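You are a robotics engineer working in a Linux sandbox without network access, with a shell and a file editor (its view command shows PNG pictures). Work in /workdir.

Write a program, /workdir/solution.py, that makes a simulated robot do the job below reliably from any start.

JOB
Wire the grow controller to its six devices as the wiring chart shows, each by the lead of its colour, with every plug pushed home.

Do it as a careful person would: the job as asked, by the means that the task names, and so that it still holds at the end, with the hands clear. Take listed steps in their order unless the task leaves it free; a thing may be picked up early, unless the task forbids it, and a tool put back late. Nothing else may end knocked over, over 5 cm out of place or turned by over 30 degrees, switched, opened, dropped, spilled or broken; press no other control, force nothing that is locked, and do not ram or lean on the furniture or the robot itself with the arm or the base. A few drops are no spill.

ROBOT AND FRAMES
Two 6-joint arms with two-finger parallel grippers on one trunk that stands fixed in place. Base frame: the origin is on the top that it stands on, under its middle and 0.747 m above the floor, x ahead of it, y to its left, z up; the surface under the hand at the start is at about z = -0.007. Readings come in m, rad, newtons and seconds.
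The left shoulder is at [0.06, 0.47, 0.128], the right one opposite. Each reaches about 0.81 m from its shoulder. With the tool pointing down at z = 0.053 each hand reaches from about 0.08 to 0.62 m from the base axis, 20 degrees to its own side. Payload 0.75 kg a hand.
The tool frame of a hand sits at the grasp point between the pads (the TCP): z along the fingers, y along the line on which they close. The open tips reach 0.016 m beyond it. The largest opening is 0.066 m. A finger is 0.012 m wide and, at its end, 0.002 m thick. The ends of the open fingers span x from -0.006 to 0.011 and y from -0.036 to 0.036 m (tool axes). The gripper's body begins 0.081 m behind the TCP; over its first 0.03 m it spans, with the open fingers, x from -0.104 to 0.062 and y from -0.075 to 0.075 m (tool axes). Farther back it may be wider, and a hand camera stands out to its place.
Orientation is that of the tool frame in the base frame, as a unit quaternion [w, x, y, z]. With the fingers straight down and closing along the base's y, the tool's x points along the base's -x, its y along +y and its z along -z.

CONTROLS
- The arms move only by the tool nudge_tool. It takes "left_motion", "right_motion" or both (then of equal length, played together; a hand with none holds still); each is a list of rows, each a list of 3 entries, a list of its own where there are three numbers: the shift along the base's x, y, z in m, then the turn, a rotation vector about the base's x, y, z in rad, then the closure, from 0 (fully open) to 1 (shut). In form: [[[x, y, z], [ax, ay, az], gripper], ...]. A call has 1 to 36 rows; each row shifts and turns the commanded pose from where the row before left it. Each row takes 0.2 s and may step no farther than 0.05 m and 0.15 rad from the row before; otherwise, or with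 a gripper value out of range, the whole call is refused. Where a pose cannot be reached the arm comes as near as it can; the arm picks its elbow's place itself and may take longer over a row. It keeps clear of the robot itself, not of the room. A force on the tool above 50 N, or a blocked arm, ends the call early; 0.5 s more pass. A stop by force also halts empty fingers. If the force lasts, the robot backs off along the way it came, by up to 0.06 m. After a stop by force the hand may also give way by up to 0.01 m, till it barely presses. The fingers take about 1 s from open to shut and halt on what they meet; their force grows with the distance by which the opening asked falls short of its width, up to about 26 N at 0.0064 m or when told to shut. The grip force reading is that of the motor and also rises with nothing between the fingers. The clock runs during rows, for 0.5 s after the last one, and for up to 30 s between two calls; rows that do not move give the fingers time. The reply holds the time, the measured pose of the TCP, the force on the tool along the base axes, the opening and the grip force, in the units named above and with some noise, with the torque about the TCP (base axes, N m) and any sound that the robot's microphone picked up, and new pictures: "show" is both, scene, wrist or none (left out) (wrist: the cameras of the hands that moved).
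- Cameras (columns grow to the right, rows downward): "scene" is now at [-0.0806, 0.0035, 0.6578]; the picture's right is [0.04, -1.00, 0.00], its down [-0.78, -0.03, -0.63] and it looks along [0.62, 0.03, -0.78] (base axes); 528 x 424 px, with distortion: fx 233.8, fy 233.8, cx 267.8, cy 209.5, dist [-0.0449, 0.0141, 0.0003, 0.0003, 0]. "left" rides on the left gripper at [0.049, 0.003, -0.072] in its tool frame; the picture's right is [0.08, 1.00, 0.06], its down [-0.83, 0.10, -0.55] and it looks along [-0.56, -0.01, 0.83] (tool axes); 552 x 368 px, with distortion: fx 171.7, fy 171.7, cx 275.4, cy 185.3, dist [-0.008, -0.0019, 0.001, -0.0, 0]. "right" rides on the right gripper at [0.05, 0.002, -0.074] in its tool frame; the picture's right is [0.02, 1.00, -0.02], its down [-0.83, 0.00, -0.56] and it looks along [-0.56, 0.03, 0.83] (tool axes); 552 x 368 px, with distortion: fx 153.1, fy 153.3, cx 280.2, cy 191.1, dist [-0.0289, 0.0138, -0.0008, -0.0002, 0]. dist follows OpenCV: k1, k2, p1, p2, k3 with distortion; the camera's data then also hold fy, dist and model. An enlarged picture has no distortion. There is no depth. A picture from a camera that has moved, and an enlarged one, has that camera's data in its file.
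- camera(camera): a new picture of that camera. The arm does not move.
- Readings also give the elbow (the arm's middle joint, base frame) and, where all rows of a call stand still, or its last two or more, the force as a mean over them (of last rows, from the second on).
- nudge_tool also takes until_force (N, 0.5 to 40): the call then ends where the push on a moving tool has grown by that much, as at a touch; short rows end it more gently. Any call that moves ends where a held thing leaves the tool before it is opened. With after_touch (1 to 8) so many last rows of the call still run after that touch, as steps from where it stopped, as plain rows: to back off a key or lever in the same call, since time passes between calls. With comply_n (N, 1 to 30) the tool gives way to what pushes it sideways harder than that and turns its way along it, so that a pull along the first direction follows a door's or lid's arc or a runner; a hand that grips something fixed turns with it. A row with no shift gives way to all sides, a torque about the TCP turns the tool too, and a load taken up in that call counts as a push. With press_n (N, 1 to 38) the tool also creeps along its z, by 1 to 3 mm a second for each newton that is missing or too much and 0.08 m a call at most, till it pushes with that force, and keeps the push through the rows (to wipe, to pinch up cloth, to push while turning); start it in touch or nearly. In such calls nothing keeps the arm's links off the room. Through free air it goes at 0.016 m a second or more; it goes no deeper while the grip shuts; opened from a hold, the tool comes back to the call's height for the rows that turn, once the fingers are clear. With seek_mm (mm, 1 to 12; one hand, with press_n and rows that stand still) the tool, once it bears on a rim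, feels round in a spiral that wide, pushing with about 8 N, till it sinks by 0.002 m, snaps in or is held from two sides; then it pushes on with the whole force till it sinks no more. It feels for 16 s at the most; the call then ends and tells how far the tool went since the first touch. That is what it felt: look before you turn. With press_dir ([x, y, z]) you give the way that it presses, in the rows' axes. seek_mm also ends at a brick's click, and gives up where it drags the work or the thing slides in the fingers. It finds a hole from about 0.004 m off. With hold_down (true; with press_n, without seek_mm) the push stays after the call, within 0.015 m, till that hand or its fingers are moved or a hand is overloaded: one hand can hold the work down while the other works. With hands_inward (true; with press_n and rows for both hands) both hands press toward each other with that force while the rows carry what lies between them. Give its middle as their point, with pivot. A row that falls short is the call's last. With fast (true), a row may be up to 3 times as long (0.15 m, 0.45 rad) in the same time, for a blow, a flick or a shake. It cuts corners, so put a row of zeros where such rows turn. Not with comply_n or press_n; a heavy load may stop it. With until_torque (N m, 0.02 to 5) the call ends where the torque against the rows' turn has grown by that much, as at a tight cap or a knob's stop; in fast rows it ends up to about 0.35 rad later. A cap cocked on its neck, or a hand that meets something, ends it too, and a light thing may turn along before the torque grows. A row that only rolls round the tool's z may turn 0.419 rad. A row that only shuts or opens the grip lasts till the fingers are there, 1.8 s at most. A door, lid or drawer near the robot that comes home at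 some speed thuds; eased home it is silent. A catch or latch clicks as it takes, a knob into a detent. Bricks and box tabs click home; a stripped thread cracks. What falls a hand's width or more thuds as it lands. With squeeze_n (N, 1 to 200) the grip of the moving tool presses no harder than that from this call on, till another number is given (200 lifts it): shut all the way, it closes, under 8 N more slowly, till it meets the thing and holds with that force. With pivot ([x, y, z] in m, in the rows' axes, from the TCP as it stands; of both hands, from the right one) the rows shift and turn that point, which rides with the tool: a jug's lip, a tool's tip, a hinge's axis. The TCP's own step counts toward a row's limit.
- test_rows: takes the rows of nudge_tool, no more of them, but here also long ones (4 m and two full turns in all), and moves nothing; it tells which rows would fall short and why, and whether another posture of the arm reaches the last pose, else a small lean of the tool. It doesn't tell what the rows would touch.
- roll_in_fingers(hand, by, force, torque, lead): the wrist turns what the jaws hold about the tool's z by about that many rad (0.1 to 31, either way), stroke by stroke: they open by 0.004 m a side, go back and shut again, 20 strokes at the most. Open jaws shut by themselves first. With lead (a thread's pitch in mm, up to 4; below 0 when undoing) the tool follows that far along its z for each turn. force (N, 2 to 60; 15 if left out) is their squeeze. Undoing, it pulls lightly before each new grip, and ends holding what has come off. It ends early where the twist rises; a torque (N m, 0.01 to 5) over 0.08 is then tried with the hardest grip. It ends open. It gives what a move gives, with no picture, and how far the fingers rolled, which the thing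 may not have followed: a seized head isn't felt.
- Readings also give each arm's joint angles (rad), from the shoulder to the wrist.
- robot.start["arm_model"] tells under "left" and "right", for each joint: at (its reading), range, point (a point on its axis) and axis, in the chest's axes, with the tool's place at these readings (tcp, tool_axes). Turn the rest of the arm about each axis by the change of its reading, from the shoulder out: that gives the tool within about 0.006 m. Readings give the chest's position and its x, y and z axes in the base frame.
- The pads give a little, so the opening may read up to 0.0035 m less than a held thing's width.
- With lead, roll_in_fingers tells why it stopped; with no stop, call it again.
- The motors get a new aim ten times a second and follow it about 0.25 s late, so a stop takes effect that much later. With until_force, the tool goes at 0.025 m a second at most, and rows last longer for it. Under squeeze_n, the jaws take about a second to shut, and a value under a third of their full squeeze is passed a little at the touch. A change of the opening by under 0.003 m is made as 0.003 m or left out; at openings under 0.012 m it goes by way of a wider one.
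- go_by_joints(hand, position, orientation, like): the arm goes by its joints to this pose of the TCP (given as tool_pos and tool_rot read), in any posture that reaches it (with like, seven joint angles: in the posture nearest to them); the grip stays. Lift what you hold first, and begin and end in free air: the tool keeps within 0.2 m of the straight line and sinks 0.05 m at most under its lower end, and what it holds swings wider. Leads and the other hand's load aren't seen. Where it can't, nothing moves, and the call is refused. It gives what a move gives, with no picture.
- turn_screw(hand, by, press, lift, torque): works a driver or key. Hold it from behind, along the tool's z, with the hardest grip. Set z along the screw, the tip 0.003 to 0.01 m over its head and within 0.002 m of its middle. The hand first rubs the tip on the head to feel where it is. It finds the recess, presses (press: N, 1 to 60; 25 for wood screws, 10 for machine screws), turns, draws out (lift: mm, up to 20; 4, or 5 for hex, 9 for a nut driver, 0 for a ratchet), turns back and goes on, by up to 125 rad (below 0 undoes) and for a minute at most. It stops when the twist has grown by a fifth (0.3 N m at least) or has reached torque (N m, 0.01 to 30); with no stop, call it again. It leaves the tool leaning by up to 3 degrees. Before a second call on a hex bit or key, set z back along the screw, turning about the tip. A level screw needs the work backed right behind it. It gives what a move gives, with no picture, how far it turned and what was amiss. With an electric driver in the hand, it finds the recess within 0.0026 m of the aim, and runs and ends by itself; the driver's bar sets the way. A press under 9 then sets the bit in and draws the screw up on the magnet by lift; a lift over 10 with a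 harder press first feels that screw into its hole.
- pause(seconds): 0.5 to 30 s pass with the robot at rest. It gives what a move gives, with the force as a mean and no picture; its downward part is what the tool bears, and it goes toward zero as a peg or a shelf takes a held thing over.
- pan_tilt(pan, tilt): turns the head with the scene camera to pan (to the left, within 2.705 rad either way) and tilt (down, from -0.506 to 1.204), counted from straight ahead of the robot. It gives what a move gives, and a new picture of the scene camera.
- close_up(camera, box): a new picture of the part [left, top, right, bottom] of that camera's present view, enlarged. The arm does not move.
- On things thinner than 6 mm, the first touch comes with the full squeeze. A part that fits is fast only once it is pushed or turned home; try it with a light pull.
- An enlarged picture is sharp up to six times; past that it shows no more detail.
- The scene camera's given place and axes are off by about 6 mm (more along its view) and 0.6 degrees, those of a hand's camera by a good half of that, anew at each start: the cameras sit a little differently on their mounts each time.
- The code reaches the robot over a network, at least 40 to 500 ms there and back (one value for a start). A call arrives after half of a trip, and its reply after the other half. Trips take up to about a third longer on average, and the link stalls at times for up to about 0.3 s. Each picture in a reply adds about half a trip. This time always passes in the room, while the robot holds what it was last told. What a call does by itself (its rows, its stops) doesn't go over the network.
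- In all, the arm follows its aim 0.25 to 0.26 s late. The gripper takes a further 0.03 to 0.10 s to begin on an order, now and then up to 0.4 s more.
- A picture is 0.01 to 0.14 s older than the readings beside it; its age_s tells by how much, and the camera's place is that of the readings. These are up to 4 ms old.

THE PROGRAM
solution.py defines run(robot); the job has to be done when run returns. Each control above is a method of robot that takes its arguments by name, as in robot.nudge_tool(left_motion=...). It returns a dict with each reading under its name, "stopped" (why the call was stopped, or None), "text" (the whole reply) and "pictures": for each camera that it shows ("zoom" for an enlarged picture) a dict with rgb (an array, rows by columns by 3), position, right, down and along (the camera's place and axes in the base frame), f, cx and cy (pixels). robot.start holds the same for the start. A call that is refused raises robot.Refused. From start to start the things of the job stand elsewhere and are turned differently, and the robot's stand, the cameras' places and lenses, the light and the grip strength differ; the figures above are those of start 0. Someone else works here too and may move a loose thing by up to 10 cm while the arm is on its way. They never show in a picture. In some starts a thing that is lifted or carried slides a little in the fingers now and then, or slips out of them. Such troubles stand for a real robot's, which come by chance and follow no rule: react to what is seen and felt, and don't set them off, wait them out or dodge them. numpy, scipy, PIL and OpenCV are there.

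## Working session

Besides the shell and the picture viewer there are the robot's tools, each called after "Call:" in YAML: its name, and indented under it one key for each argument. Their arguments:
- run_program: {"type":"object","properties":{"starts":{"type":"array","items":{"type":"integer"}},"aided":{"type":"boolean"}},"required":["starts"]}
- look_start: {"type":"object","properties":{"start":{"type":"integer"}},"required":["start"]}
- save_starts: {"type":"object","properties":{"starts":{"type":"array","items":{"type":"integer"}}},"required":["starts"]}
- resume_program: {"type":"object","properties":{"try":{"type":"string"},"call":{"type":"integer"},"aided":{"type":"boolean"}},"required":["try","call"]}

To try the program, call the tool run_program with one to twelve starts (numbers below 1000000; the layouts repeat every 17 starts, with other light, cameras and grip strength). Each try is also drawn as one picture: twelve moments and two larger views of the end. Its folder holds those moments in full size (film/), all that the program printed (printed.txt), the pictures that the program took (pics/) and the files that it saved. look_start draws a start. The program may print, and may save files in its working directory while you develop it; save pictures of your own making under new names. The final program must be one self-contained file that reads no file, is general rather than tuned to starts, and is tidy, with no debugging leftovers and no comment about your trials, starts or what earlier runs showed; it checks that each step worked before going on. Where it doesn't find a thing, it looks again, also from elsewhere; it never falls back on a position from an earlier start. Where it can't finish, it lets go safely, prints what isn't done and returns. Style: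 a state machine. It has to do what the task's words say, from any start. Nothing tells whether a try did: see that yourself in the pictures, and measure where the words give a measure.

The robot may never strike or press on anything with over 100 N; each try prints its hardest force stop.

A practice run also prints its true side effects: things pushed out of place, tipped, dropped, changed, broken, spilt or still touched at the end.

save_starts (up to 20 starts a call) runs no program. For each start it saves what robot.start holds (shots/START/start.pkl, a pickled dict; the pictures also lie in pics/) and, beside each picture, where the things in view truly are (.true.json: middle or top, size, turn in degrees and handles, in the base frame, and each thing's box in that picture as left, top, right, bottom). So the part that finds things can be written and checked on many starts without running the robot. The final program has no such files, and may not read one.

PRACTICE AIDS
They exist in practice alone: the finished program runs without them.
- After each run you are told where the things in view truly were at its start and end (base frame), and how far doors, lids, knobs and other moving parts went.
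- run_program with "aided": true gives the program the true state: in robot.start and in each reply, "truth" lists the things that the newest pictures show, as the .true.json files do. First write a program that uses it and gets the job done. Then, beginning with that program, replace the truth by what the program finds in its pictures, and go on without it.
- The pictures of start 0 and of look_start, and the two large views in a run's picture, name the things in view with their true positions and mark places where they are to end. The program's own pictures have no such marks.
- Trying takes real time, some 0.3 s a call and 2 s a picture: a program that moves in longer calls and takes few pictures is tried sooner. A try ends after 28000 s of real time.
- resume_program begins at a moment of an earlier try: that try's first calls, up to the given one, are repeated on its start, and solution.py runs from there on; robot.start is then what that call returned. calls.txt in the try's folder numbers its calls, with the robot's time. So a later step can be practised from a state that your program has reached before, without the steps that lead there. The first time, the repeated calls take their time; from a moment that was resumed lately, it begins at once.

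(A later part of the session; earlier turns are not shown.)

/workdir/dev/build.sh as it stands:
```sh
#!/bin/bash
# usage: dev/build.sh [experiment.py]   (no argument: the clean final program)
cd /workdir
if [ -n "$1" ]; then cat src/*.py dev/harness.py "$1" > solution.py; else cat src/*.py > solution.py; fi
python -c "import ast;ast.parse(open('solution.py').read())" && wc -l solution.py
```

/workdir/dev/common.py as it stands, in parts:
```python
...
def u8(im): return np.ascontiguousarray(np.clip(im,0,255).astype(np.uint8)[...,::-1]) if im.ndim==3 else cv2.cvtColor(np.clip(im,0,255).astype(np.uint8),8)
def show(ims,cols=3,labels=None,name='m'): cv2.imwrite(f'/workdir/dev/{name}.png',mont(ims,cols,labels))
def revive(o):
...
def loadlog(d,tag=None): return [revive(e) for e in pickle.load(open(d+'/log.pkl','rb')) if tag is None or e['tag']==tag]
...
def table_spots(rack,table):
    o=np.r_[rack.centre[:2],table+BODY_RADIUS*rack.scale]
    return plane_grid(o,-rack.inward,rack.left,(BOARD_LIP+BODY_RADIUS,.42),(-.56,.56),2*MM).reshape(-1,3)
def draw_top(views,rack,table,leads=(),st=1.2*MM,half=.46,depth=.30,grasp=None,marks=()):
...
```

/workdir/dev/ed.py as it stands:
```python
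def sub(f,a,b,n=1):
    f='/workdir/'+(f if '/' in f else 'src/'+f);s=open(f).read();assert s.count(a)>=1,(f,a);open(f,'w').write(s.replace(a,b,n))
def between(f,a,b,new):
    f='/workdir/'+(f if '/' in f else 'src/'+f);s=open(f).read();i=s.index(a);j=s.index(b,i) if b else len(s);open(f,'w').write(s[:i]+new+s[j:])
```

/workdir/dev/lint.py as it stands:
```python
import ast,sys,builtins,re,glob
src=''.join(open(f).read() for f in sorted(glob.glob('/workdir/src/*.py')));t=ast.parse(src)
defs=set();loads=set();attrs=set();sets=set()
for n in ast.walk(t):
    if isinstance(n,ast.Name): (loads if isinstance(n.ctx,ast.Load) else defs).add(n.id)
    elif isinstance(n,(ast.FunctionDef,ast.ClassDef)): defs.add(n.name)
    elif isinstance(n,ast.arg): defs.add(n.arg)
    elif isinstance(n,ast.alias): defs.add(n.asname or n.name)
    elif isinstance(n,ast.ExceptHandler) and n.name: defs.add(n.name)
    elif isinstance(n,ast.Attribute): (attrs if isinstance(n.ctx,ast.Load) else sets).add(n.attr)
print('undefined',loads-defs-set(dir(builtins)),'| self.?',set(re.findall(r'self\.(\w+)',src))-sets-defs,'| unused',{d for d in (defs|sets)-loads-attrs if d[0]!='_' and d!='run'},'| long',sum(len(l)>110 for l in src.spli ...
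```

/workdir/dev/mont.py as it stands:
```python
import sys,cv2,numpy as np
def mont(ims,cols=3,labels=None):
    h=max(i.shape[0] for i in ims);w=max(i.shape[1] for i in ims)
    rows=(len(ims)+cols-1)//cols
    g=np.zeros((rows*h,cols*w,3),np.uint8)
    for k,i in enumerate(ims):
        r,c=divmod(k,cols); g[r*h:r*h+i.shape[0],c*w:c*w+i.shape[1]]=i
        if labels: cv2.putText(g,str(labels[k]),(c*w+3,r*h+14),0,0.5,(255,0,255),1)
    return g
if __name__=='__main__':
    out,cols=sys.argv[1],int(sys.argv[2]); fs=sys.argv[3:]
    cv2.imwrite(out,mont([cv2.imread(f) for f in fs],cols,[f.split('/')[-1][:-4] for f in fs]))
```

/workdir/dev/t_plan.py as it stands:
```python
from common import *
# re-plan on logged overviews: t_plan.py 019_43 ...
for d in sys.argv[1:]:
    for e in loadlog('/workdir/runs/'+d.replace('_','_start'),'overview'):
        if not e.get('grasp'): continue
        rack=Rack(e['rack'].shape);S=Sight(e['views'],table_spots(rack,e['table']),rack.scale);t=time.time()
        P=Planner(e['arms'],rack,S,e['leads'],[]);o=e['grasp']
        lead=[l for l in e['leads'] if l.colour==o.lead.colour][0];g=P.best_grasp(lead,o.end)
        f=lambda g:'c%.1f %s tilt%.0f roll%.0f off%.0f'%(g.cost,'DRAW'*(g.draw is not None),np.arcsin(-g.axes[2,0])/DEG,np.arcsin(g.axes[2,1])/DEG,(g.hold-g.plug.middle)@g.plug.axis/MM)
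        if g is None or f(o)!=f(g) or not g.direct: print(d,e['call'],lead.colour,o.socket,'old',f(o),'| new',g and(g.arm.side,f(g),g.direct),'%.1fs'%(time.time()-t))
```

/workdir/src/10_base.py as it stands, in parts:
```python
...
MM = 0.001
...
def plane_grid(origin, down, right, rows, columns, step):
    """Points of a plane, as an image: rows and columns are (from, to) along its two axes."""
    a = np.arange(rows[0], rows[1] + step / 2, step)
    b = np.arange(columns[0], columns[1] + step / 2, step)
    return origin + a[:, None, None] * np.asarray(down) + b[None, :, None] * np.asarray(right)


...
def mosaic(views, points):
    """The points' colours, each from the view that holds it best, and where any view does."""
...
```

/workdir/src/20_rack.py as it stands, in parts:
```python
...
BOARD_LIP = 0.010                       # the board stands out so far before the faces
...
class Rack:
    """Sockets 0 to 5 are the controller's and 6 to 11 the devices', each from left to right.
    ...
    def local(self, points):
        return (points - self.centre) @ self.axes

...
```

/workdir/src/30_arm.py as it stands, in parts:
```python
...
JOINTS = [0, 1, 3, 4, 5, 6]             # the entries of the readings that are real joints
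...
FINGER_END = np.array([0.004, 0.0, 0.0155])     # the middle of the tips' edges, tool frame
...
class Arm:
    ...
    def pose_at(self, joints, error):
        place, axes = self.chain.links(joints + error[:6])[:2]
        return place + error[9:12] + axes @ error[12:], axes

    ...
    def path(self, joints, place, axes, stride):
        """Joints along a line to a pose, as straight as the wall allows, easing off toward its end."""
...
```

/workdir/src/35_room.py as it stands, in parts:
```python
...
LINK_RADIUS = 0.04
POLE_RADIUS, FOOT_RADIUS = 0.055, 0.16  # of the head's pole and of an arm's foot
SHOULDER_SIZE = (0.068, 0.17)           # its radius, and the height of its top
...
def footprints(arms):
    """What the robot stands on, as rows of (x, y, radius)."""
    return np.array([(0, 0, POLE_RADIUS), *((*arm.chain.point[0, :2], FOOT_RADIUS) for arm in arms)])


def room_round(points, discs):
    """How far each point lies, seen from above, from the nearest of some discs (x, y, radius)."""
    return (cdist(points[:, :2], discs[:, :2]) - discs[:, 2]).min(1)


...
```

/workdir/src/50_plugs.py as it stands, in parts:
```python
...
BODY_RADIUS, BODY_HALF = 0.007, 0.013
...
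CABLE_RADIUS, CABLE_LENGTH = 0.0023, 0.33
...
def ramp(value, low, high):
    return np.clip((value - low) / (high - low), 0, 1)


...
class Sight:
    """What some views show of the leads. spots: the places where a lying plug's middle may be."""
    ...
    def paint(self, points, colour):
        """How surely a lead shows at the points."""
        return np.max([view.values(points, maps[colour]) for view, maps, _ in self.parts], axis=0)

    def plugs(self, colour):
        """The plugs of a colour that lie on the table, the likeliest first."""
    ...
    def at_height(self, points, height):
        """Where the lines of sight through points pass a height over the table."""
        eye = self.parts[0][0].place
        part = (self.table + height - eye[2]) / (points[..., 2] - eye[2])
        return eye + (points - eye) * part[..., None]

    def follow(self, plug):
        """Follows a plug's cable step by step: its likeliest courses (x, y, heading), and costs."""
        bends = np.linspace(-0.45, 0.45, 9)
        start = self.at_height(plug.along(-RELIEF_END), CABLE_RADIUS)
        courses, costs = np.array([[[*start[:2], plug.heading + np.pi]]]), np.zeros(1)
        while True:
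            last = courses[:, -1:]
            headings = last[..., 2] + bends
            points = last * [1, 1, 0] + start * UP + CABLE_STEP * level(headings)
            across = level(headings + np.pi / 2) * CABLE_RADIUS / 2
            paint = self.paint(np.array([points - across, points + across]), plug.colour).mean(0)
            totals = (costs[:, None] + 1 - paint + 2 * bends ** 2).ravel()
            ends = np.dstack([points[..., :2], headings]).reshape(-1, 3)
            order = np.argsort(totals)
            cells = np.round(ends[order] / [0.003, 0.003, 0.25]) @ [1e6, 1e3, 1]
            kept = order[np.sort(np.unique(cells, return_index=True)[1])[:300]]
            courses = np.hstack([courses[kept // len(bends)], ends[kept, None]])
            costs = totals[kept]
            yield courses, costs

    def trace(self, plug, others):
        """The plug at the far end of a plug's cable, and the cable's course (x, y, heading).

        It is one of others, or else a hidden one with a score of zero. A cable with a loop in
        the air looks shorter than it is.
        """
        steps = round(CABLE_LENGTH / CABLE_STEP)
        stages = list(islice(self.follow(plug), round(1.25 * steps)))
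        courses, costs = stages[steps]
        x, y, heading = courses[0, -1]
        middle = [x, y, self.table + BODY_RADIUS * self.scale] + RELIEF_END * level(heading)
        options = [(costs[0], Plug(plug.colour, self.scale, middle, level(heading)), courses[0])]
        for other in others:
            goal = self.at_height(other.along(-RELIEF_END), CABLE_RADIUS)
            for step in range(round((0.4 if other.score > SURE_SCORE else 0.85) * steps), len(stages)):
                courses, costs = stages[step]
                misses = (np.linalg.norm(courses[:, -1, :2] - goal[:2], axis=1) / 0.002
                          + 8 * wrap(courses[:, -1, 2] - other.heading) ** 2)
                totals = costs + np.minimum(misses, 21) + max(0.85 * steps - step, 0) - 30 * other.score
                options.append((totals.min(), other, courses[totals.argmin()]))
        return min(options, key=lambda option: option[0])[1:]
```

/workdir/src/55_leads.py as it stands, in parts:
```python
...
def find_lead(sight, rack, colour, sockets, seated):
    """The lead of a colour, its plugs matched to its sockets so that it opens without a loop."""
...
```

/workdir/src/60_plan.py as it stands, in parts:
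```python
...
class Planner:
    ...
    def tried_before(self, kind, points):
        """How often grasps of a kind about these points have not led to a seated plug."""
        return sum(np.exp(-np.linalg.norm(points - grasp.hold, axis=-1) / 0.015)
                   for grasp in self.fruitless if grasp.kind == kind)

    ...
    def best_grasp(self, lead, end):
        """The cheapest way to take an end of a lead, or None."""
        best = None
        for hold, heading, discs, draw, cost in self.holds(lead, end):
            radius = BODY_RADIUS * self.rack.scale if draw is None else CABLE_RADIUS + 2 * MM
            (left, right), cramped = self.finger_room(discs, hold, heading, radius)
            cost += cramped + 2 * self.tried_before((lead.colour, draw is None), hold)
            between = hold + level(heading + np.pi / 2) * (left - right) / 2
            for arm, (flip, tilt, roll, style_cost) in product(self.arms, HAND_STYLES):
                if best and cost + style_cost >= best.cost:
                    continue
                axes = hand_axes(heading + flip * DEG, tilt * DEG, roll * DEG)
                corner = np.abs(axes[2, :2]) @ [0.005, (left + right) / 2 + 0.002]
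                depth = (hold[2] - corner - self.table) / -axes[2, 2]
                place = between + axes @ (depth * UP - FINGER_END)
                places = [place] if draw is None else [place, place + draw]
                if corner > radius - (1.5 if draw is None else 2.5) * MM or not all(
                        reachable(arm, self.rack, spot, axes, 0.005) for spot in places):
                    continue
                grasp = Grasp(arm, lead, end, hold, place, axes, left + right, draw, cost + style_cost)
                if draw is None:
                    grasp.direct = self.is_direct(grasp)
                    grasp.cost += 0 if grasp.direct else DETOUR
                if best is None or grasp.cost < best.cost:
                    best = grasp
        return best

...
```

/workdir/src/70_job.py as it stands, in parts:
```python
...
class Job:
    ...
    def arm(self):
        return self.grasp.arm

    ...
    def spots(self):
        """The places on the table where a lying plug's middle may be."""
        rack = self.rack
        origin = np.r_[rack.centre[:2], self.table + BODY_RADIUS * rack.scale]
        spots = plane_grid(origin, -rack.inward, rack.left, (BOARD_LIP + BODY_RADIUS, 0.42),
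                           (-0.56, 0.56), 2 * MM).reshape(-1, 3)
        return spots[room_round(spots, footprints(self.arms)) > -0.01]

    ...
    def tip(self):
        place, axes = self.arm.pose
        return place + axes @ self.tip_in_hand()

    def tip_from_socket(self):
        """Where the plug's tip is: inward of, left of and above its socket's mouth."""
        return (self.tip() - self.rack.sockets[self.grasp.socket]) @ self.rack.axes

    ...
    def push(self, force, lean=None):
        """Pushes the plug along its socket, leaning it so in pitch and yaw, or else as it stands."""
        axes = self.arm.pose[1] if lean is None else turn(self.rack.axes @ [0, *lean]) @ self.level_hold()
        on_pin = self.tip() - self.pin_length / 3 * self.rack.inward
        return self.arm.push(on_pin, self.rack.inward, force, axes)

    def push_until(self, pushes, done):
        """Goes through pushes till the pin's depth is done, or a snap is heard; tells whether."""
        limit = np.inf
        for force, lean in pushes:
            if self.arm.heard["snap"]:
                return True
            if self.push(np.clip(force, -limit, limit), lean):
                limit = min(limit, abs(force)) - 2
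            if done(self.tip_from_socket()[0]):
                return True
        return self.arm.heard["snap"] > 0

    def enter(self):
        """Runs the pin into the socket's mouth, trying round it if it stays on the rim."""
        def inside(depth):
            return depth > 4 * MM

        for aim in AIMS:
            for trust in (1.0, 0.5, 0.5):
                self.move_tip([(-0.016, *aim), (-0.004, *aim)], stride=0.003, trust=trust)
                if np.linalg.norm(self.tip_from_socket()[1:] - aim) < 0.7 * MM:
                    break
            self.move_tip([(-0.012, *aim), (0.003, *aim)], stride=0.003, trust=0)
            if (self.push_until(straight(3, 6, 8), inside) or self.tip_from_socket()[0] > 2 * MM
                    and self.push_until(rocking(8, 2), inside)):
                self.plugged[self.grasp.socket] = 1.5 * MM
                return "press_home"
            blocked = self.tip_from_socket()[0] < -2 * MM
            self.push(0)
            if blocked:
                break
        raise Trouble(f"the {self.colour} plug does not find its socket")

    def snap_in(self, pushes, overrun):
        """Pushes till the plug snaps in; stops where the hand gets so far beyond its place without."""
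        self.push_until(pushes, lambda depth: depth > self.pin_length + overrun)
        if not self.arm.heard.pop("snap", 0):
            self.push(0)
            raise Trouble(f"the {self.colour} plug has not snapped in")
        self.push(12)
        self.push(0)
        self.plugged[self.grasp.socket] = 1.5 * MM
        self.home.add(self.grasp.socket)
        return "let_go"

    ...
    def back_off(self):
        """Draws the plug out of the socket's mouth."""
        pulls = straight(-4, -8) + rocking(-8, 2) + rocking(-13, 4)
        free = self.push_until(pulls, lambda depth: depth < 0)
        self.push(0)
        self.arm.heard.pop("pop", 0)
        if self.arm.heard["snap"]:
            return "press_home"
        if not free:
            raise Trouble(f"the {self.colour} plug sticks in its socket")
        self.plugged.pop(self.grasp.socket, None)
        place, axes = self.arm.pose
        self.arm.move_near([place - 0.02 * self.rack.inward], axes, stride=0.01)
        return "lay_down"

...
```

View /workdir/dev/m.png

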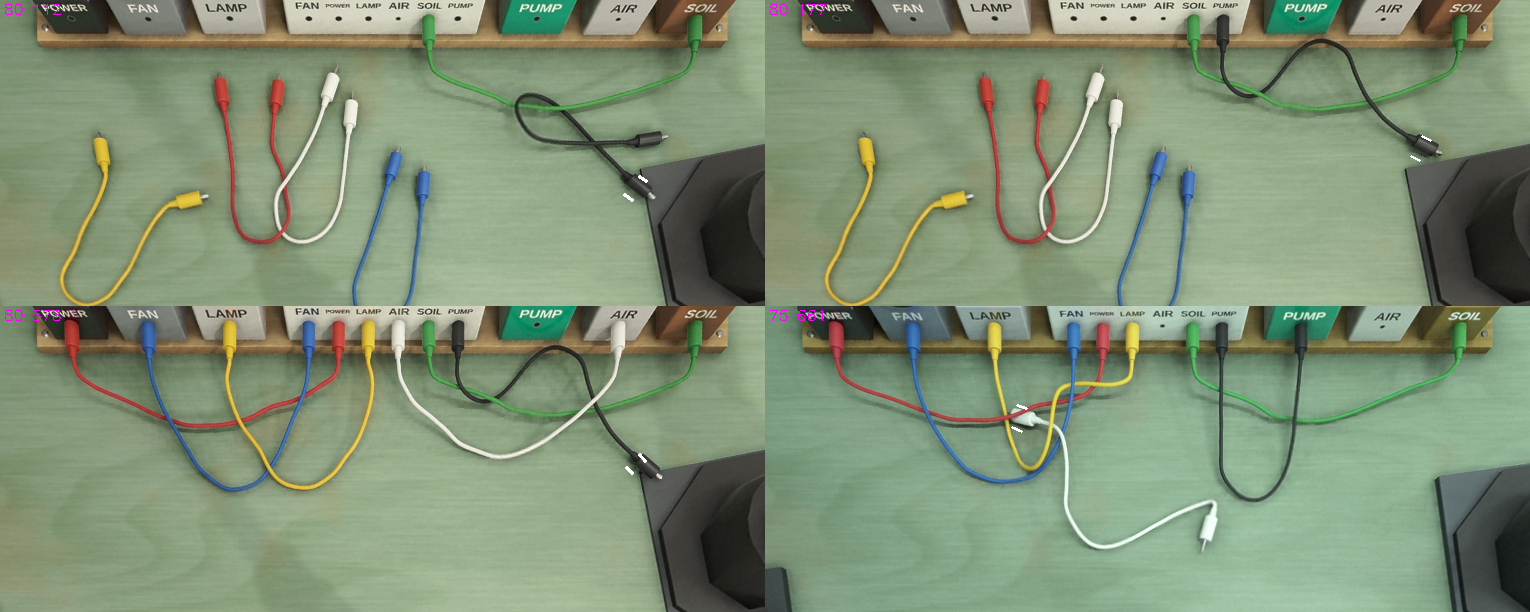

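```bash
cd /workdir && cat dev/t_lead2.py; python - <<'E'
import sys;sys.path.insert(0,'/workdir/dev')
from ed import *
P='50_plugs.py'
sub(P,'''        bends = np.linspace(-0.45, 0.45, 9)
        start = self''','''        start = self''')
sub(P,'''        while True:
            last = courses[:, -1:]
''','''        while True:
            widest = 12 if courses.shape[1] < 3 else 4      # a cable may kink at the relief
            bends = 0.1125 * np.arange(-widest, widest + 1)
            last = courses[:, -1:]
''')
E
cat > dev/t_kink.py <<'E'
from common import *
from multiprocessing import Pool
def f(d):
    out=[];n=0
    for e in loadlog(d,'overview'):
        if not e.get('leads'): continue
        rack=Rack(e['rack'].shape);S=Sight(e['views'],table_spots(rack,e['table']),rack.scale)
        for o in e['leads']:
            if all(o.seated): continue
            so=S.paint(S.at_height(o.course,CABLE_RADIUS),o.colour).mean()
            if so>.8 and (e['call']+len(o.colour))%7: continue
            l=find_lead(S,rack,o.colour,o.sockets,e['seated']);n+=1
            sn=S.paint(S.at_height(l.course,CABLE_RADIUS),o.colour).mean()
            dp=max(np.linalg.norm(a.middle-b.middle) for a,b in zip(o.plugs,l.plugs));dc=cdist(o.course[:,:2],l.course[:,:2]).min(1).max()
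            if dp>.01 or dc>.015:
                print(d[-11:],e['call'],o.colour,'%.0f %.0f paint %.2f>%.2f'%(dp/MM,dc/MM,so,sn),flush=True)
                out.append((draw_top(e['views'],rack,e['table'],[l],st=1.7*MM),'%s %d %s'%(d[-2:],e['call'],o.colour)))
    return out
R=sum(Pool(2).map(f,sorted(glob.glob('/workdir/runs/%s_start*'%sys.argv[1]))),[])[:18]
show([r[0] for r in R],3,[r[1] for r in R])
E
time python dev/t_kink.py 026
```

```text
from common import *
# t_lead2.py RUN:sel RUN:sel ...   overview with traced leads (+ foreseen course of wired leads in grey)
ims=[];lab=[]
for a in sys.argv[1:]:
    r,sel=a.split(':',1);L=loadlog('/workdir/runs/'+r,'overview');sel=eval(sel)
    for e in (L[sel] if isinstance(sel,slice) else [L[i] for i in sel]):
        rack=Rack(e['rack'].shape);table=e['table'];S=Sight(e['views'],table_spots(rack,table),rack.scale)
        leads=[l for l in (find_lead(S,rack,c,WIRING[c],set(e['seated'])) for c in WIRING) if l]
        BGR['x']=(90,90,90);extra=[replace(l,colour='x',course=foreseen_course(l.plugs,table)) for l in leads if all(l.seated)]
        ims.append(draw_top(e['views'],rack,table,extra+leads,depth=.36));lab.append('%s %d'%(r[9:],e['call']))
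show(ims,2,lab)
026_start75 482 white 244 14 paint 0.78>0.77
026_start75 498 white 194 13 paint 0.79>0.78
026_start75 528 white 21 27 paint 0.78>0.77
026_start75 588 white 0 279 paint 0.39>0.98
026_start75 604 white 0 279 paint 0.39>0.98
026_start75 631 white 0 280 paint 0.40>0.98
026_start75 661 white 0 281 paint 0.40>0.98
real	1m53.732s
user	3m31.474s
sys	0m2.375s
```

View /workdir/dev/m.png

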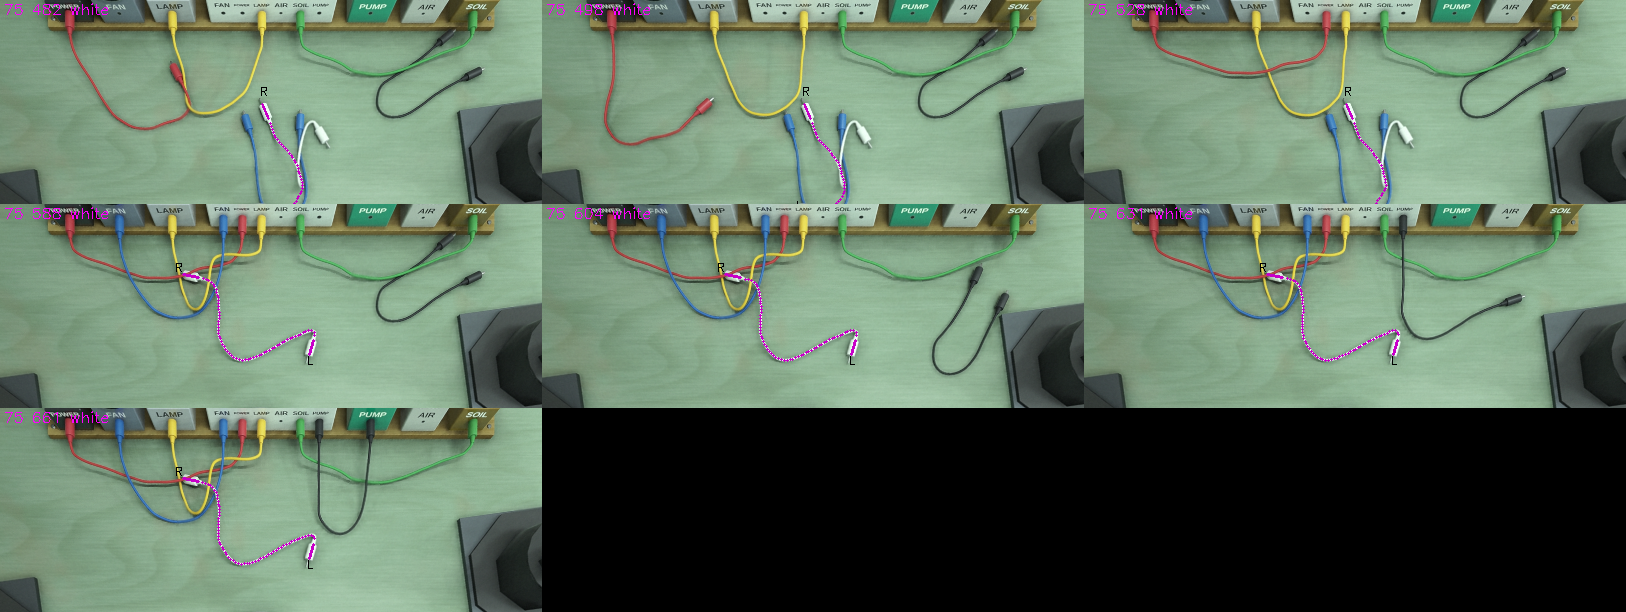

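```bash
cd /workdir && python - <<'E'
import sys;sys.path.insert(0,'/workdir/dev')
from common import *
ims=[]
for e in loadlog('/workdir/runs/026_start75','overview'):
    if e['call'] not in(482,528): continue
    rack=Rack(e['rack'].shape);S=Sight(e['views'],table_spots(rack,e['table']),rack.scale)
    print([(np.round(rack.local(p.middle)/MM).tolist(),round(p.score,2)) for p in S.plugs('white')])
    o=[l for l in e['leads'] if l.colour=='white'][0];l=find_lead(S,rack,'white',o.sockets,e['seated'])
    for x in(o,l): print([(np.round(rack.local(p.middle)/MM).tolist(),round(p.score,2)) for p in x.plugs],len(x.course));ims.append(draw_top(e['views'],rack,e['table'],[x],st=.8*MM,half=.16,depth=.42))
show(ims,4)
E
```

```text
[([-146.0, 9.0, -30.0], np.float64(0.94)), ([-185.0, -86.0, -30.0], np.float64(0.92)), ([-360.0, 64.0, -30.0], np.float64(0.69)), ([-303.0, -438.0, -30.0], np.float64(0.68)), ([-309.0, 27.0, -30.0], np.float64(0.62)), ([-410.0, -420.0, -30.0], np.float64(0.62)), ([-385.0, 54.0, -30.0], np.float64(0.56)), ([-210.0, -442.0, -30.0], np.float64(0.55)), ([-336.0, 42.0, -30.0], np.float64(0.47))]
[([-146.0, 9.0, -30.0], np.float64(0.94)), ([-185.0, -86.0, -30.0], np.float64(0.92))] 58
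[([-385.0, 54.0, -30.0], np.float64(0.56)), ([-146.0, 9.0, -30.0], np.float64(0.94))] 62
[([-146.0, 9.0, -30.0], np.float64(0.94)), ([-185.0, -86.0, -30.0], np.float64(0.92)), ([-360.0, 64.0, -30.0], np.float64(0.68)), ([-303.0, -437.0, -30.0], np.float64(0.67)), ([-309.0, 27.0, -30.0], np.float64(0.62)), ([-224.0, -445.0, -30.0], np.float64(0.57)), ([-385.0, 54.0, -30.0], np.float64(0.56))]
[([-366.0, 63.0, -30.0], np.float64(0.68)), ([-146.0, 9.0, -30.0], np.float64(0.94))] 68
[([-385.0, 54.0, -30.0], np.float64(0.56)), ([-146.0, 9.0, -30.0], np.float64(0.94))] 62
```

View /workdir/dev/m.png

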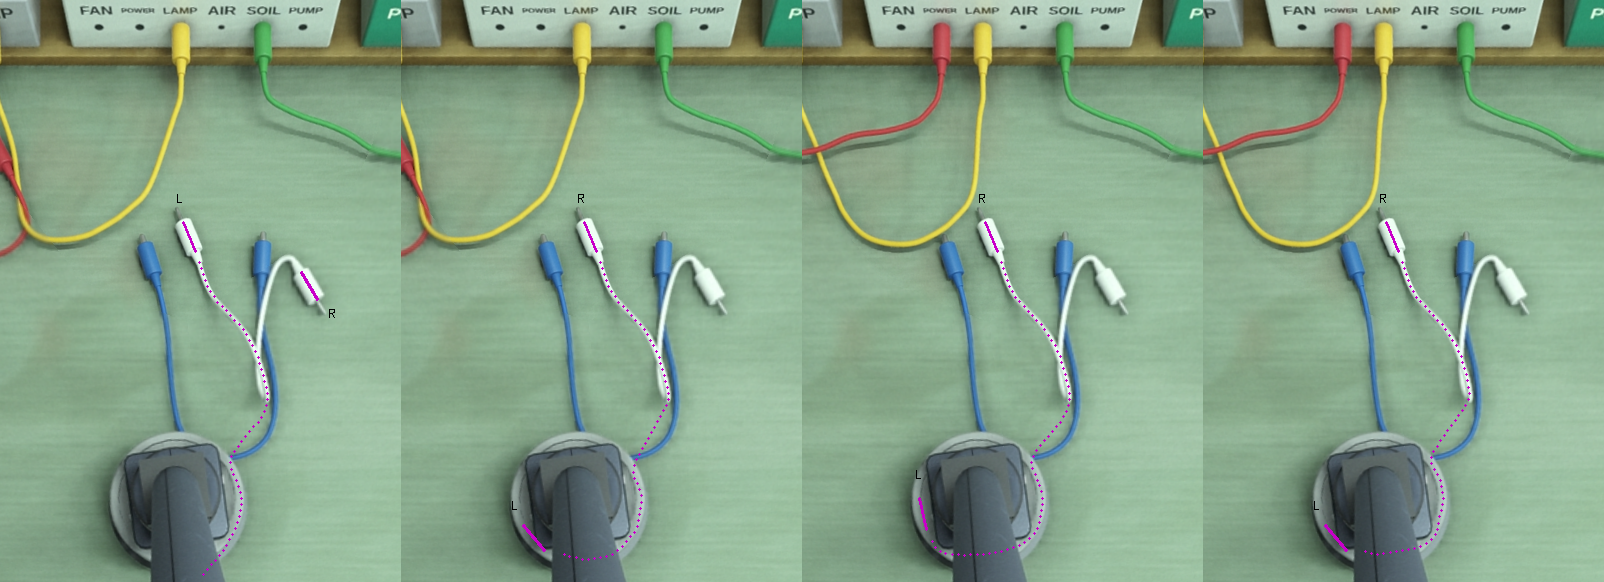

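```bash
cd /workdir && python - <<'E'
import sys;sys.path.insert(0,'/workdir/dev')
from common import *
ims=[]
for s in(75,80,81,76,65,73):
    e=loadlog('/workdir/runs/026_start%d'%s,'overview')[0]
    g=plane_grid(np.r_[0,0,e['table']+.007],[-1,0,0],[0,-1,0],(-.1,.1),(-.1,.1),.75*MM);im=u8(mosaic(e['views'],g)[0])
    c=im.shape[0]//2
    for r in(45,55): cv2.circle(im,(c,c),int(r/.75),(0,0,255),1)
    ims.append(im)
show(ims,6)
E
```

```text
(no output)
```

View /workdir/dev/m.png

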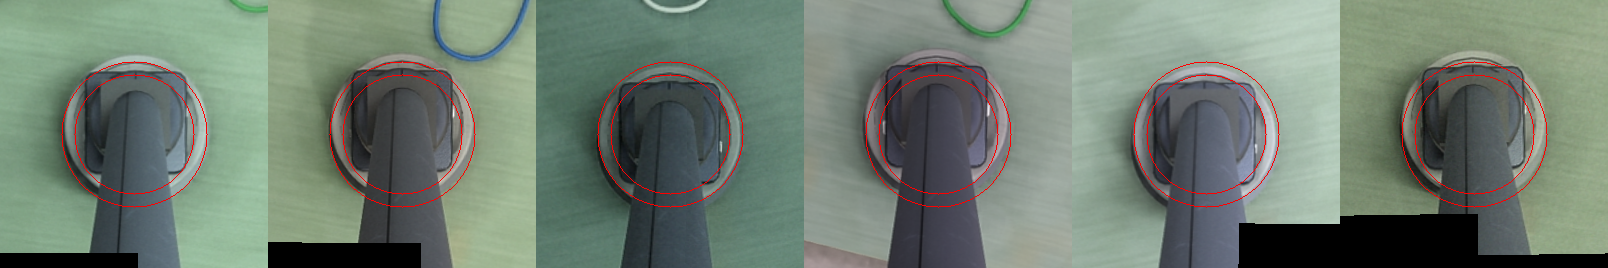

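```bash
cd /workdir && python - <<'E'
import sys;sys.path.insert(0,'/workdir/dev')
from ed import *
J='70_job.py'
sub('35_room.py','POLE_RADIUS, FOOT_RADIUS = 0.055, 0.16 ','POLE_RADIUS, FOOT_RADIUS = 0.055, 0.15 ')
sub(J,'footprints(self.arms)) > -0.01]','footprints(self.arms)) > 2 * MM]')
sub('50_plugs.py','''                totals = costs + np.minimum(misses, 21) + max(0.85 * steps - step, 0) - 30 * other.score
''','''                totals = costs + np.minimum(misses, 21) + max(0.85 * steps - step, 0) - credit
''')
sub('50_plugs.py','''            for step in range(round((0.4 if''','''            credit = 30 * other.score + 12 * ramp(other.score, 0.72, 0.85)
            for step in range(round((0.4 if''')
# cramped grasps
sub('60_plan.py','''            cost += cramped + 2 * self.tried_before((lead.colour, draw is None), hold)''','''            cost += max(cramped, cramped ** 2 / 6) + 2 * self.tried_before((lead.colour, draw is None), hold)''')
# lateral guard
between(J,'''    def push_until(''','''    def enter(''','''    def push_until(self, pushes, done):
        """Goes through pushes till done holds for the plug's tip, or a snap is heard; tells whether."""
        limit = np.inf
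        for force, lean in pushes:
            if self.arm.heard["snap"]:
                return True
            if self.push(np.clip(force, -limit, limit), lean):
                limit = min(limit, abs(force)) - 2
            if done(self.tip_from_socket()):
                return True
        return self.arm.heard["snap"] > 0

''')
sub(J,'''        def inside(depth):
            return depth > 4 * MM
''','''        def inside(tip):
            return tip[0] > 4 * MM
''')
sub(J,'''        """Pushes till the plug snaps in; stops where the hand gets so far beyond its place without."""
        self.push_until(pushes, lambda depth: depth > self.pin_length + overrun)
''','''        """Pushes till the plug snaps in; stops where the hand overruns its place or veers off."""
        self.push_until(pushes, lambda tip: tip[0] > self.pin_length + overrun or np.hypot(*tip[1:]) > 5 * MM)
''')
sub(J,'lambda depth: depth < 0)','lambda tip: tip[0] < 0)')
sub('dev/common.py','''    return plane_grid(o,-rack.inward,rack.left,(BOARD_LIP+BODY_RADIUS,.42),(-.56,.56),2*MM).reshape(-1,3)''','''    s=plane_grid(o,-rack.inward,rack.left,(BOARD_LIP+BODY_RADIUS,.42),(-.56,.56),2*MM).reshape(-1,3)
    return s[room_round(s,np.array([(0,0,POLE_RADIUS),(.06,.47,FOOT_RADIUS),(.06,-.47,FOOT_RADIUS)]))>.002]''')
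E
time python dev/t_kink.py 02[56]; python dev/t_plan.py 026_75
```

```text
025_start47 296 blue 0 139 paint 0.52>1.00
025_start61 176 green 0 99 paint 0.58>0.89
025_start63 144 black 0 96 paint 0.79>0.98
025_start63 154 black 0 96 paint 0.79>0.98
025_start63 164 black 0 95 paint 0.78>0.98
025_start63 179 black 0 99 paint 0.78>1.00
025_start63 189 black 0 99 paint 0.78>1.00
025_start63 199 black 0 99 paint 0.78>1.00
025_start63 214 black 0 144 paint 0.59>0.91
025_start63 249 black 0 138 paint 0.59>0.91
025_start63 277 black 0 132 paint 0.74>0.82
025_start63 307 black 0 131 paint 0.62>0.89
025_start63 343 black 0 131 paint 0.60>0.89
025_start63 380 black 0 130 paint 0.62>0.89
025_start63 409 black 0 131 paint 0.61>0.89
025_start63 426 black 0 132 paint 0.60>0.89
025_start63 456 black 0 129 paint 0.61>0.89
025_start63 484 black 0 129 paint 0.60>0.89
025_start63 503 black 0 83 paint 0.72>0.85
026_start75 528 white 227 66 paint 0.79>0.79
026_start75 588 white 0 279 paint 0.39>0.98
026_start75 604 white 0 279 paint 0.39>0.98
026_start75 631 white 0 280 paint 0.40>0.98
026_start75 661 white 0 281 paint 0.40>0.98
026_75 268 black 5 old c4.0  tilt-0 roll24 off-6 | new ('right', 'c4.0  tilt-0 roll24 off-6', np.False_) 0.1s
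026_75 283 black 5 old c5.2 DRAW tilt20 roll0 off-148 | new ('right', 'c4.4  tilt-0 roll24 off-6', np.False_) 0.1s
026_75 358 white 10 old c1.4  tilt20 roll0 off-1 | new ('right', 'c0.2  tilt20 roll0 off-1', np.True_) 0.0s
026_75 482 red 1 old c4.1 DRAW tilt20 roll0 off-70 | new ('left', 'c4.1 DRAW tilt20 roll0 off-70', False) 0.0s
026_75 588 black 5 old c6.1 DRAW tilt20 roll0 off-161 | new ('right', 'c3.8  tilt-0 roll24 off-6', np.False_) 0.1s
026_75 661 white 10 old c16.4  tilt20 roll0 off4 | new ('right', 'c40.9 DRAW tilt20 roll0 off-206', False) 0.1s
026_75 680 white 10 old c4.2 DRAW tilt20 roll0 off-61 | new ('left', 'c4.2 DRAW tilt20 roll0 off-61', False) 0.1s
026_75 724 white 3 old c1.2  tilt20 roll0 off4 | new ('right', 'c0.1  tilt20 roll0 off-1', np.True_) 0.0s
real	2m28.981s
user	4m51.467s
sys	0m2.165s
```

```bash
cd /workdir && grep -A1 "STOP" runs/026_start*/log.txt | grep -v "^--" | cut -c1-230; python - <<'E'
import sys;sys.path.insert(0,'/workdir/dev')
from common import *
for s,a,b in((75,270,277),(75,484,492),(75,590,598)):
    L=pickle.load(open('/workdir/runs/026_start%d/log.pkl'%s,'rb'));e=revive([x for x in L if x['tag']=='overview'][-1]);rack=Rack(e['rack'].shape)
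    for x in L:
        if x['tag']=='call' and a<=x['call']<=b and x['name']=='nudge_tool':
            side=list(x['kw'])[0][:-7];arm=e['arms'][side=='right'];q=np.array(x['r'][side+'_joint angles'])[JOINTS];p,ax=arm.pose_at(q,arm.error)
            print(s,x['call'],side,len(x['kw'][side+'_motion']),np.round(rack.local(p+ax@FINGER_END)/MM,1),x['r'][side+'_wrist_force'],x['r'][side+'_grip_width'],str(x['r']['stopped'])[:60])
E
```

```text
runs/026_start65/log.txt:  [487] STOP stopped in row 11 (left hand): the force on the tool passed its limit at 52 N (the readings are from after the stop); the commanded pose is now the measured one
runs/026_start65/log.txt-    push 17 tip (6.2 -1.9 -0.6) F 4 w 6.4 ang (-3.3 -0.2) rock 
runs/026_start67/log.txt:  [300] STOP stopped in row 2 (right hand): the force on the tool passed its limit at 50 N (the readings are from after the stop); the commanded pose is now the measured one
runs/026_start67/log.txt-    push 12 tip (5.6 0.2 -1.0) F 12 w 12.2 ang (-0.5 0.4)  
runs/026_start67/log.txt:  [303] STOP stopped in row 4 (right hand): the force on the tool passed its limit at 50 N (the readings are from after the stop); the commanded pose is now the measured one
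runs/026_start67/log.txt-    push 10 tip (6.0 -0.1 -0.9) F 26 w 12.2 ang (-0.3 -0.1) rock 
runs/026_start70/log.txt:  [341] STOP stopped in row 8 (left hand): the held thing left the tool; the commanded pose is now the measured one
runs/026_start70/log.txt-  [341] heard: thud
runs/026_start70/log.txt:  [477] STOP stopped in row 3 (right hand): the held thing left the tool; the commanded pose is now the measured one
runs/026_start70/log.txt-474-479 767s draw>let_go  w3.7
runs/026_start75/log.txt:  [275] STOP stopped in row 3 (right hand): the held thing left the tool; the commanded pose is now the measured one
runs/026_start75/log.txt-271-275 468s pick>let_go TROUBLE the right arm was stopped: stopped in row 3 (right hand): the held thing left the tool; the commanded pose is now the measured one w-8.8 touch -7.9 table -8.5 held mid (-2.
runs/026_start75/log.txt:  [488] STOP stopped in row 3 (left hand): the held thing left the tool; the commanded pose is now the measured one
runs/026_start75/log.txt-485-490 875s draw>let_go  w3.6
runs/026_start75/log.txt:  [594] STOP stopped in row 3 (right hand): the held thing left the tool; the commanded pose is now the measured one
runs/026_start75/log.txt-591-596 1055s draw>let_go  w3.6
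runs/026_start75/log.txt:  [669] STOP stopped in row 5 (right hand): the force on the tool passed its limit at 50 N (the readings are from after the stop); the commanded pose is now the measured one
runs/026_start75/log.txt-669-669 1178s carry>lay_down TROUBLE the right arm was stopped: stopped in row 5 (right hand): the force on the tool passed its limit at 50 N (the readings are from after the stop); the c
runs/026_start75/log.txt:  [670] STOP stopped in row 15 (right hand): the force on the tool passed its limit at 50 N (the readings are from after the stop); the commanded pose is now the measured one
runs/026_start75/log.txt-670-670 1182s lay_down>put_back TROUBLE the right arm was stopped: stopped in row 15 (right hand): the force on the tool passed its limit at 50 N (the readings are from after the stop); the 
runs/026_start76/log.txt:  [539] STOP stopped in row 3 (left hand): the force on the tool passed its limit at 50 N (the readings are from after the stop); the commanded pose is now the measured one
runs/026_start76/log.txt-    push 17 tip (3.9 1.1 0.4) F 3 w 5.9 ang (-0.7 -0.3) rock 
runs/026_start79/log.txt:  [295] STOP stopped in row 2 (left hand): the held thing left the tool; the commanded pose is now the measured one
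runs/026_start79/log.txt-291-295 507s draw>let_go TROUBLE the left arm was stopped: stopped in row 2 (left hand): the held thing left the tool; the commanded pose is now the measured one w3.6
runs/026_start81/log.txt:  [338] STOP stopped in row 13 (left hand): the arm was blocked; the commanded pose is now the measured one
runs/026_start81/log.txt-338-338 608s approach>let_go TROUBLE the left arm was stopped: stopped in row 13 (left hand): the arm was blocked; the commanded pose is now the measured one
runs/026_start81/log.txt:  [346] STOP stopped in row 14 (left hand): the arm was blocked (upper arm on something outside); the commanded pose is now the measured one
runs/026_start81/log.txt-346-346 620s approach>let_go TROUBLE the left arm was stopped: stopped in row 14 (left hand): the arm was blocked (upper arm on something outside); the commanded pose is now the measured 
75 271 right 4 [ -24.  -289.5    3.5] [1.1, 1.4, 8.8] 0.0203 None
75 272 right 6 [ -24.5 -290.3  -14.4] [1.3, 0.0, 8.6] 0.0203 None
75 273 right 6 [ -20.8 -286.7  -26.6] [-2.8, -4.4, 25.3] 0.0199 None
75 274 right 3 [ -22.1 -286.8  -28.3] [-3.6, -2.0, 24.3] 0.011 None
75 275 right 9 [ -22.9 -286.5   -1.3] [0.5, 3.4, -0.5] 0.0047 stopped in row 3 (right hand): the held thing left the tool;
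75 276 right 3 [ -23.1 -287.2   -1.5] [-3.2, -2.1, -2.1] 0.0198 None
75 277 right 9 [ -55.7 -287.3   84.8] [3.1, 0.2, -9.8] 0.0198 None
75 485 left 4 [-151.   151.9    0. ] [-1.7, -0.2, 5.6] 0.0182 None
75 486 left 6 [-152.6  150.1  -16.8] [1.8, -2.2, 7.8] 0.0182 None
75 487 left 6 [-151.6  151.7  -34.6] [-1.7, -0.9, 13.8] 0.0182 None
75 488 left 3 [-148.4  154.   -34.9] [1.9, -4.0, 1.0] 0.0038 stopped in row 3 (left hand): the held thing left the tool; 
75 489 left 3 [-148.9  153.6  -34.9] [3.0, -3.5, 1.1] 0.0038 None
75 490 left 13 [-196.5  220.5  -22.3] [5.2, -11.8, -6.3] 0.0036 None
75 491 left 3 [-196.5  220.5  -22.3] [5.6, -11.5, -4.8] 0.0198 None
75 492 left 10 [-199.3  221.3   80.9] [-0.8, -2.5, -10.3] 0.0198 None
75 591 right 3 [-137.9 -182.3    1. ] [1.4, 1.0, 6.9] 0.019 None
75 592 right 6 [-139.1 -183.7  -18.1] [-0.3, 1.9, 6.8] 0.019 None
75 593 right 6 [-137.9 -184.1  -35.3] [-4.1, -9.4, 21.6] 0.019 None
75 594 right 3 [-136.5 -186.1  -35.2] [-3.7, -9.8, 12.1] 0.0101 stopped in row 3 (right hand): the held thing left the tool;
75 595 right 3 [-137.4 -183.2  -34.6] [0.5, -4.0, -0.4] 0.0036 None
75 596 right 14 [-230.7 -215.5  -23.7] [0.5, 11.1, -6.9] 0.0036 None
75 597 right 3 [-230.7 -215.5  -23.7] [0.5, -0.6, -0.1] 0.0198 None
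75 598 right 10 [-230.9 -215.6   79.9] [-1.2, 1.1, -9.2] 0.0198 None
```

```bash
cd /workdir && dev/build.sh && python dev/lint.py; dev/build.sh dev/e_job.py
```

```text
1991 solution.py
undefined set() | self.? set() | unused {'let_go', 'pick', 'approach', 'press_home', 'regrip', 'shake_off', 'choose', 'calibrate', 'survey', 'back_off', 'lay_down', 'haul', 'enter', 'put_back', 'carry', 'shove_home', 'grip_behind'} | long 1
2109 solution.py
```

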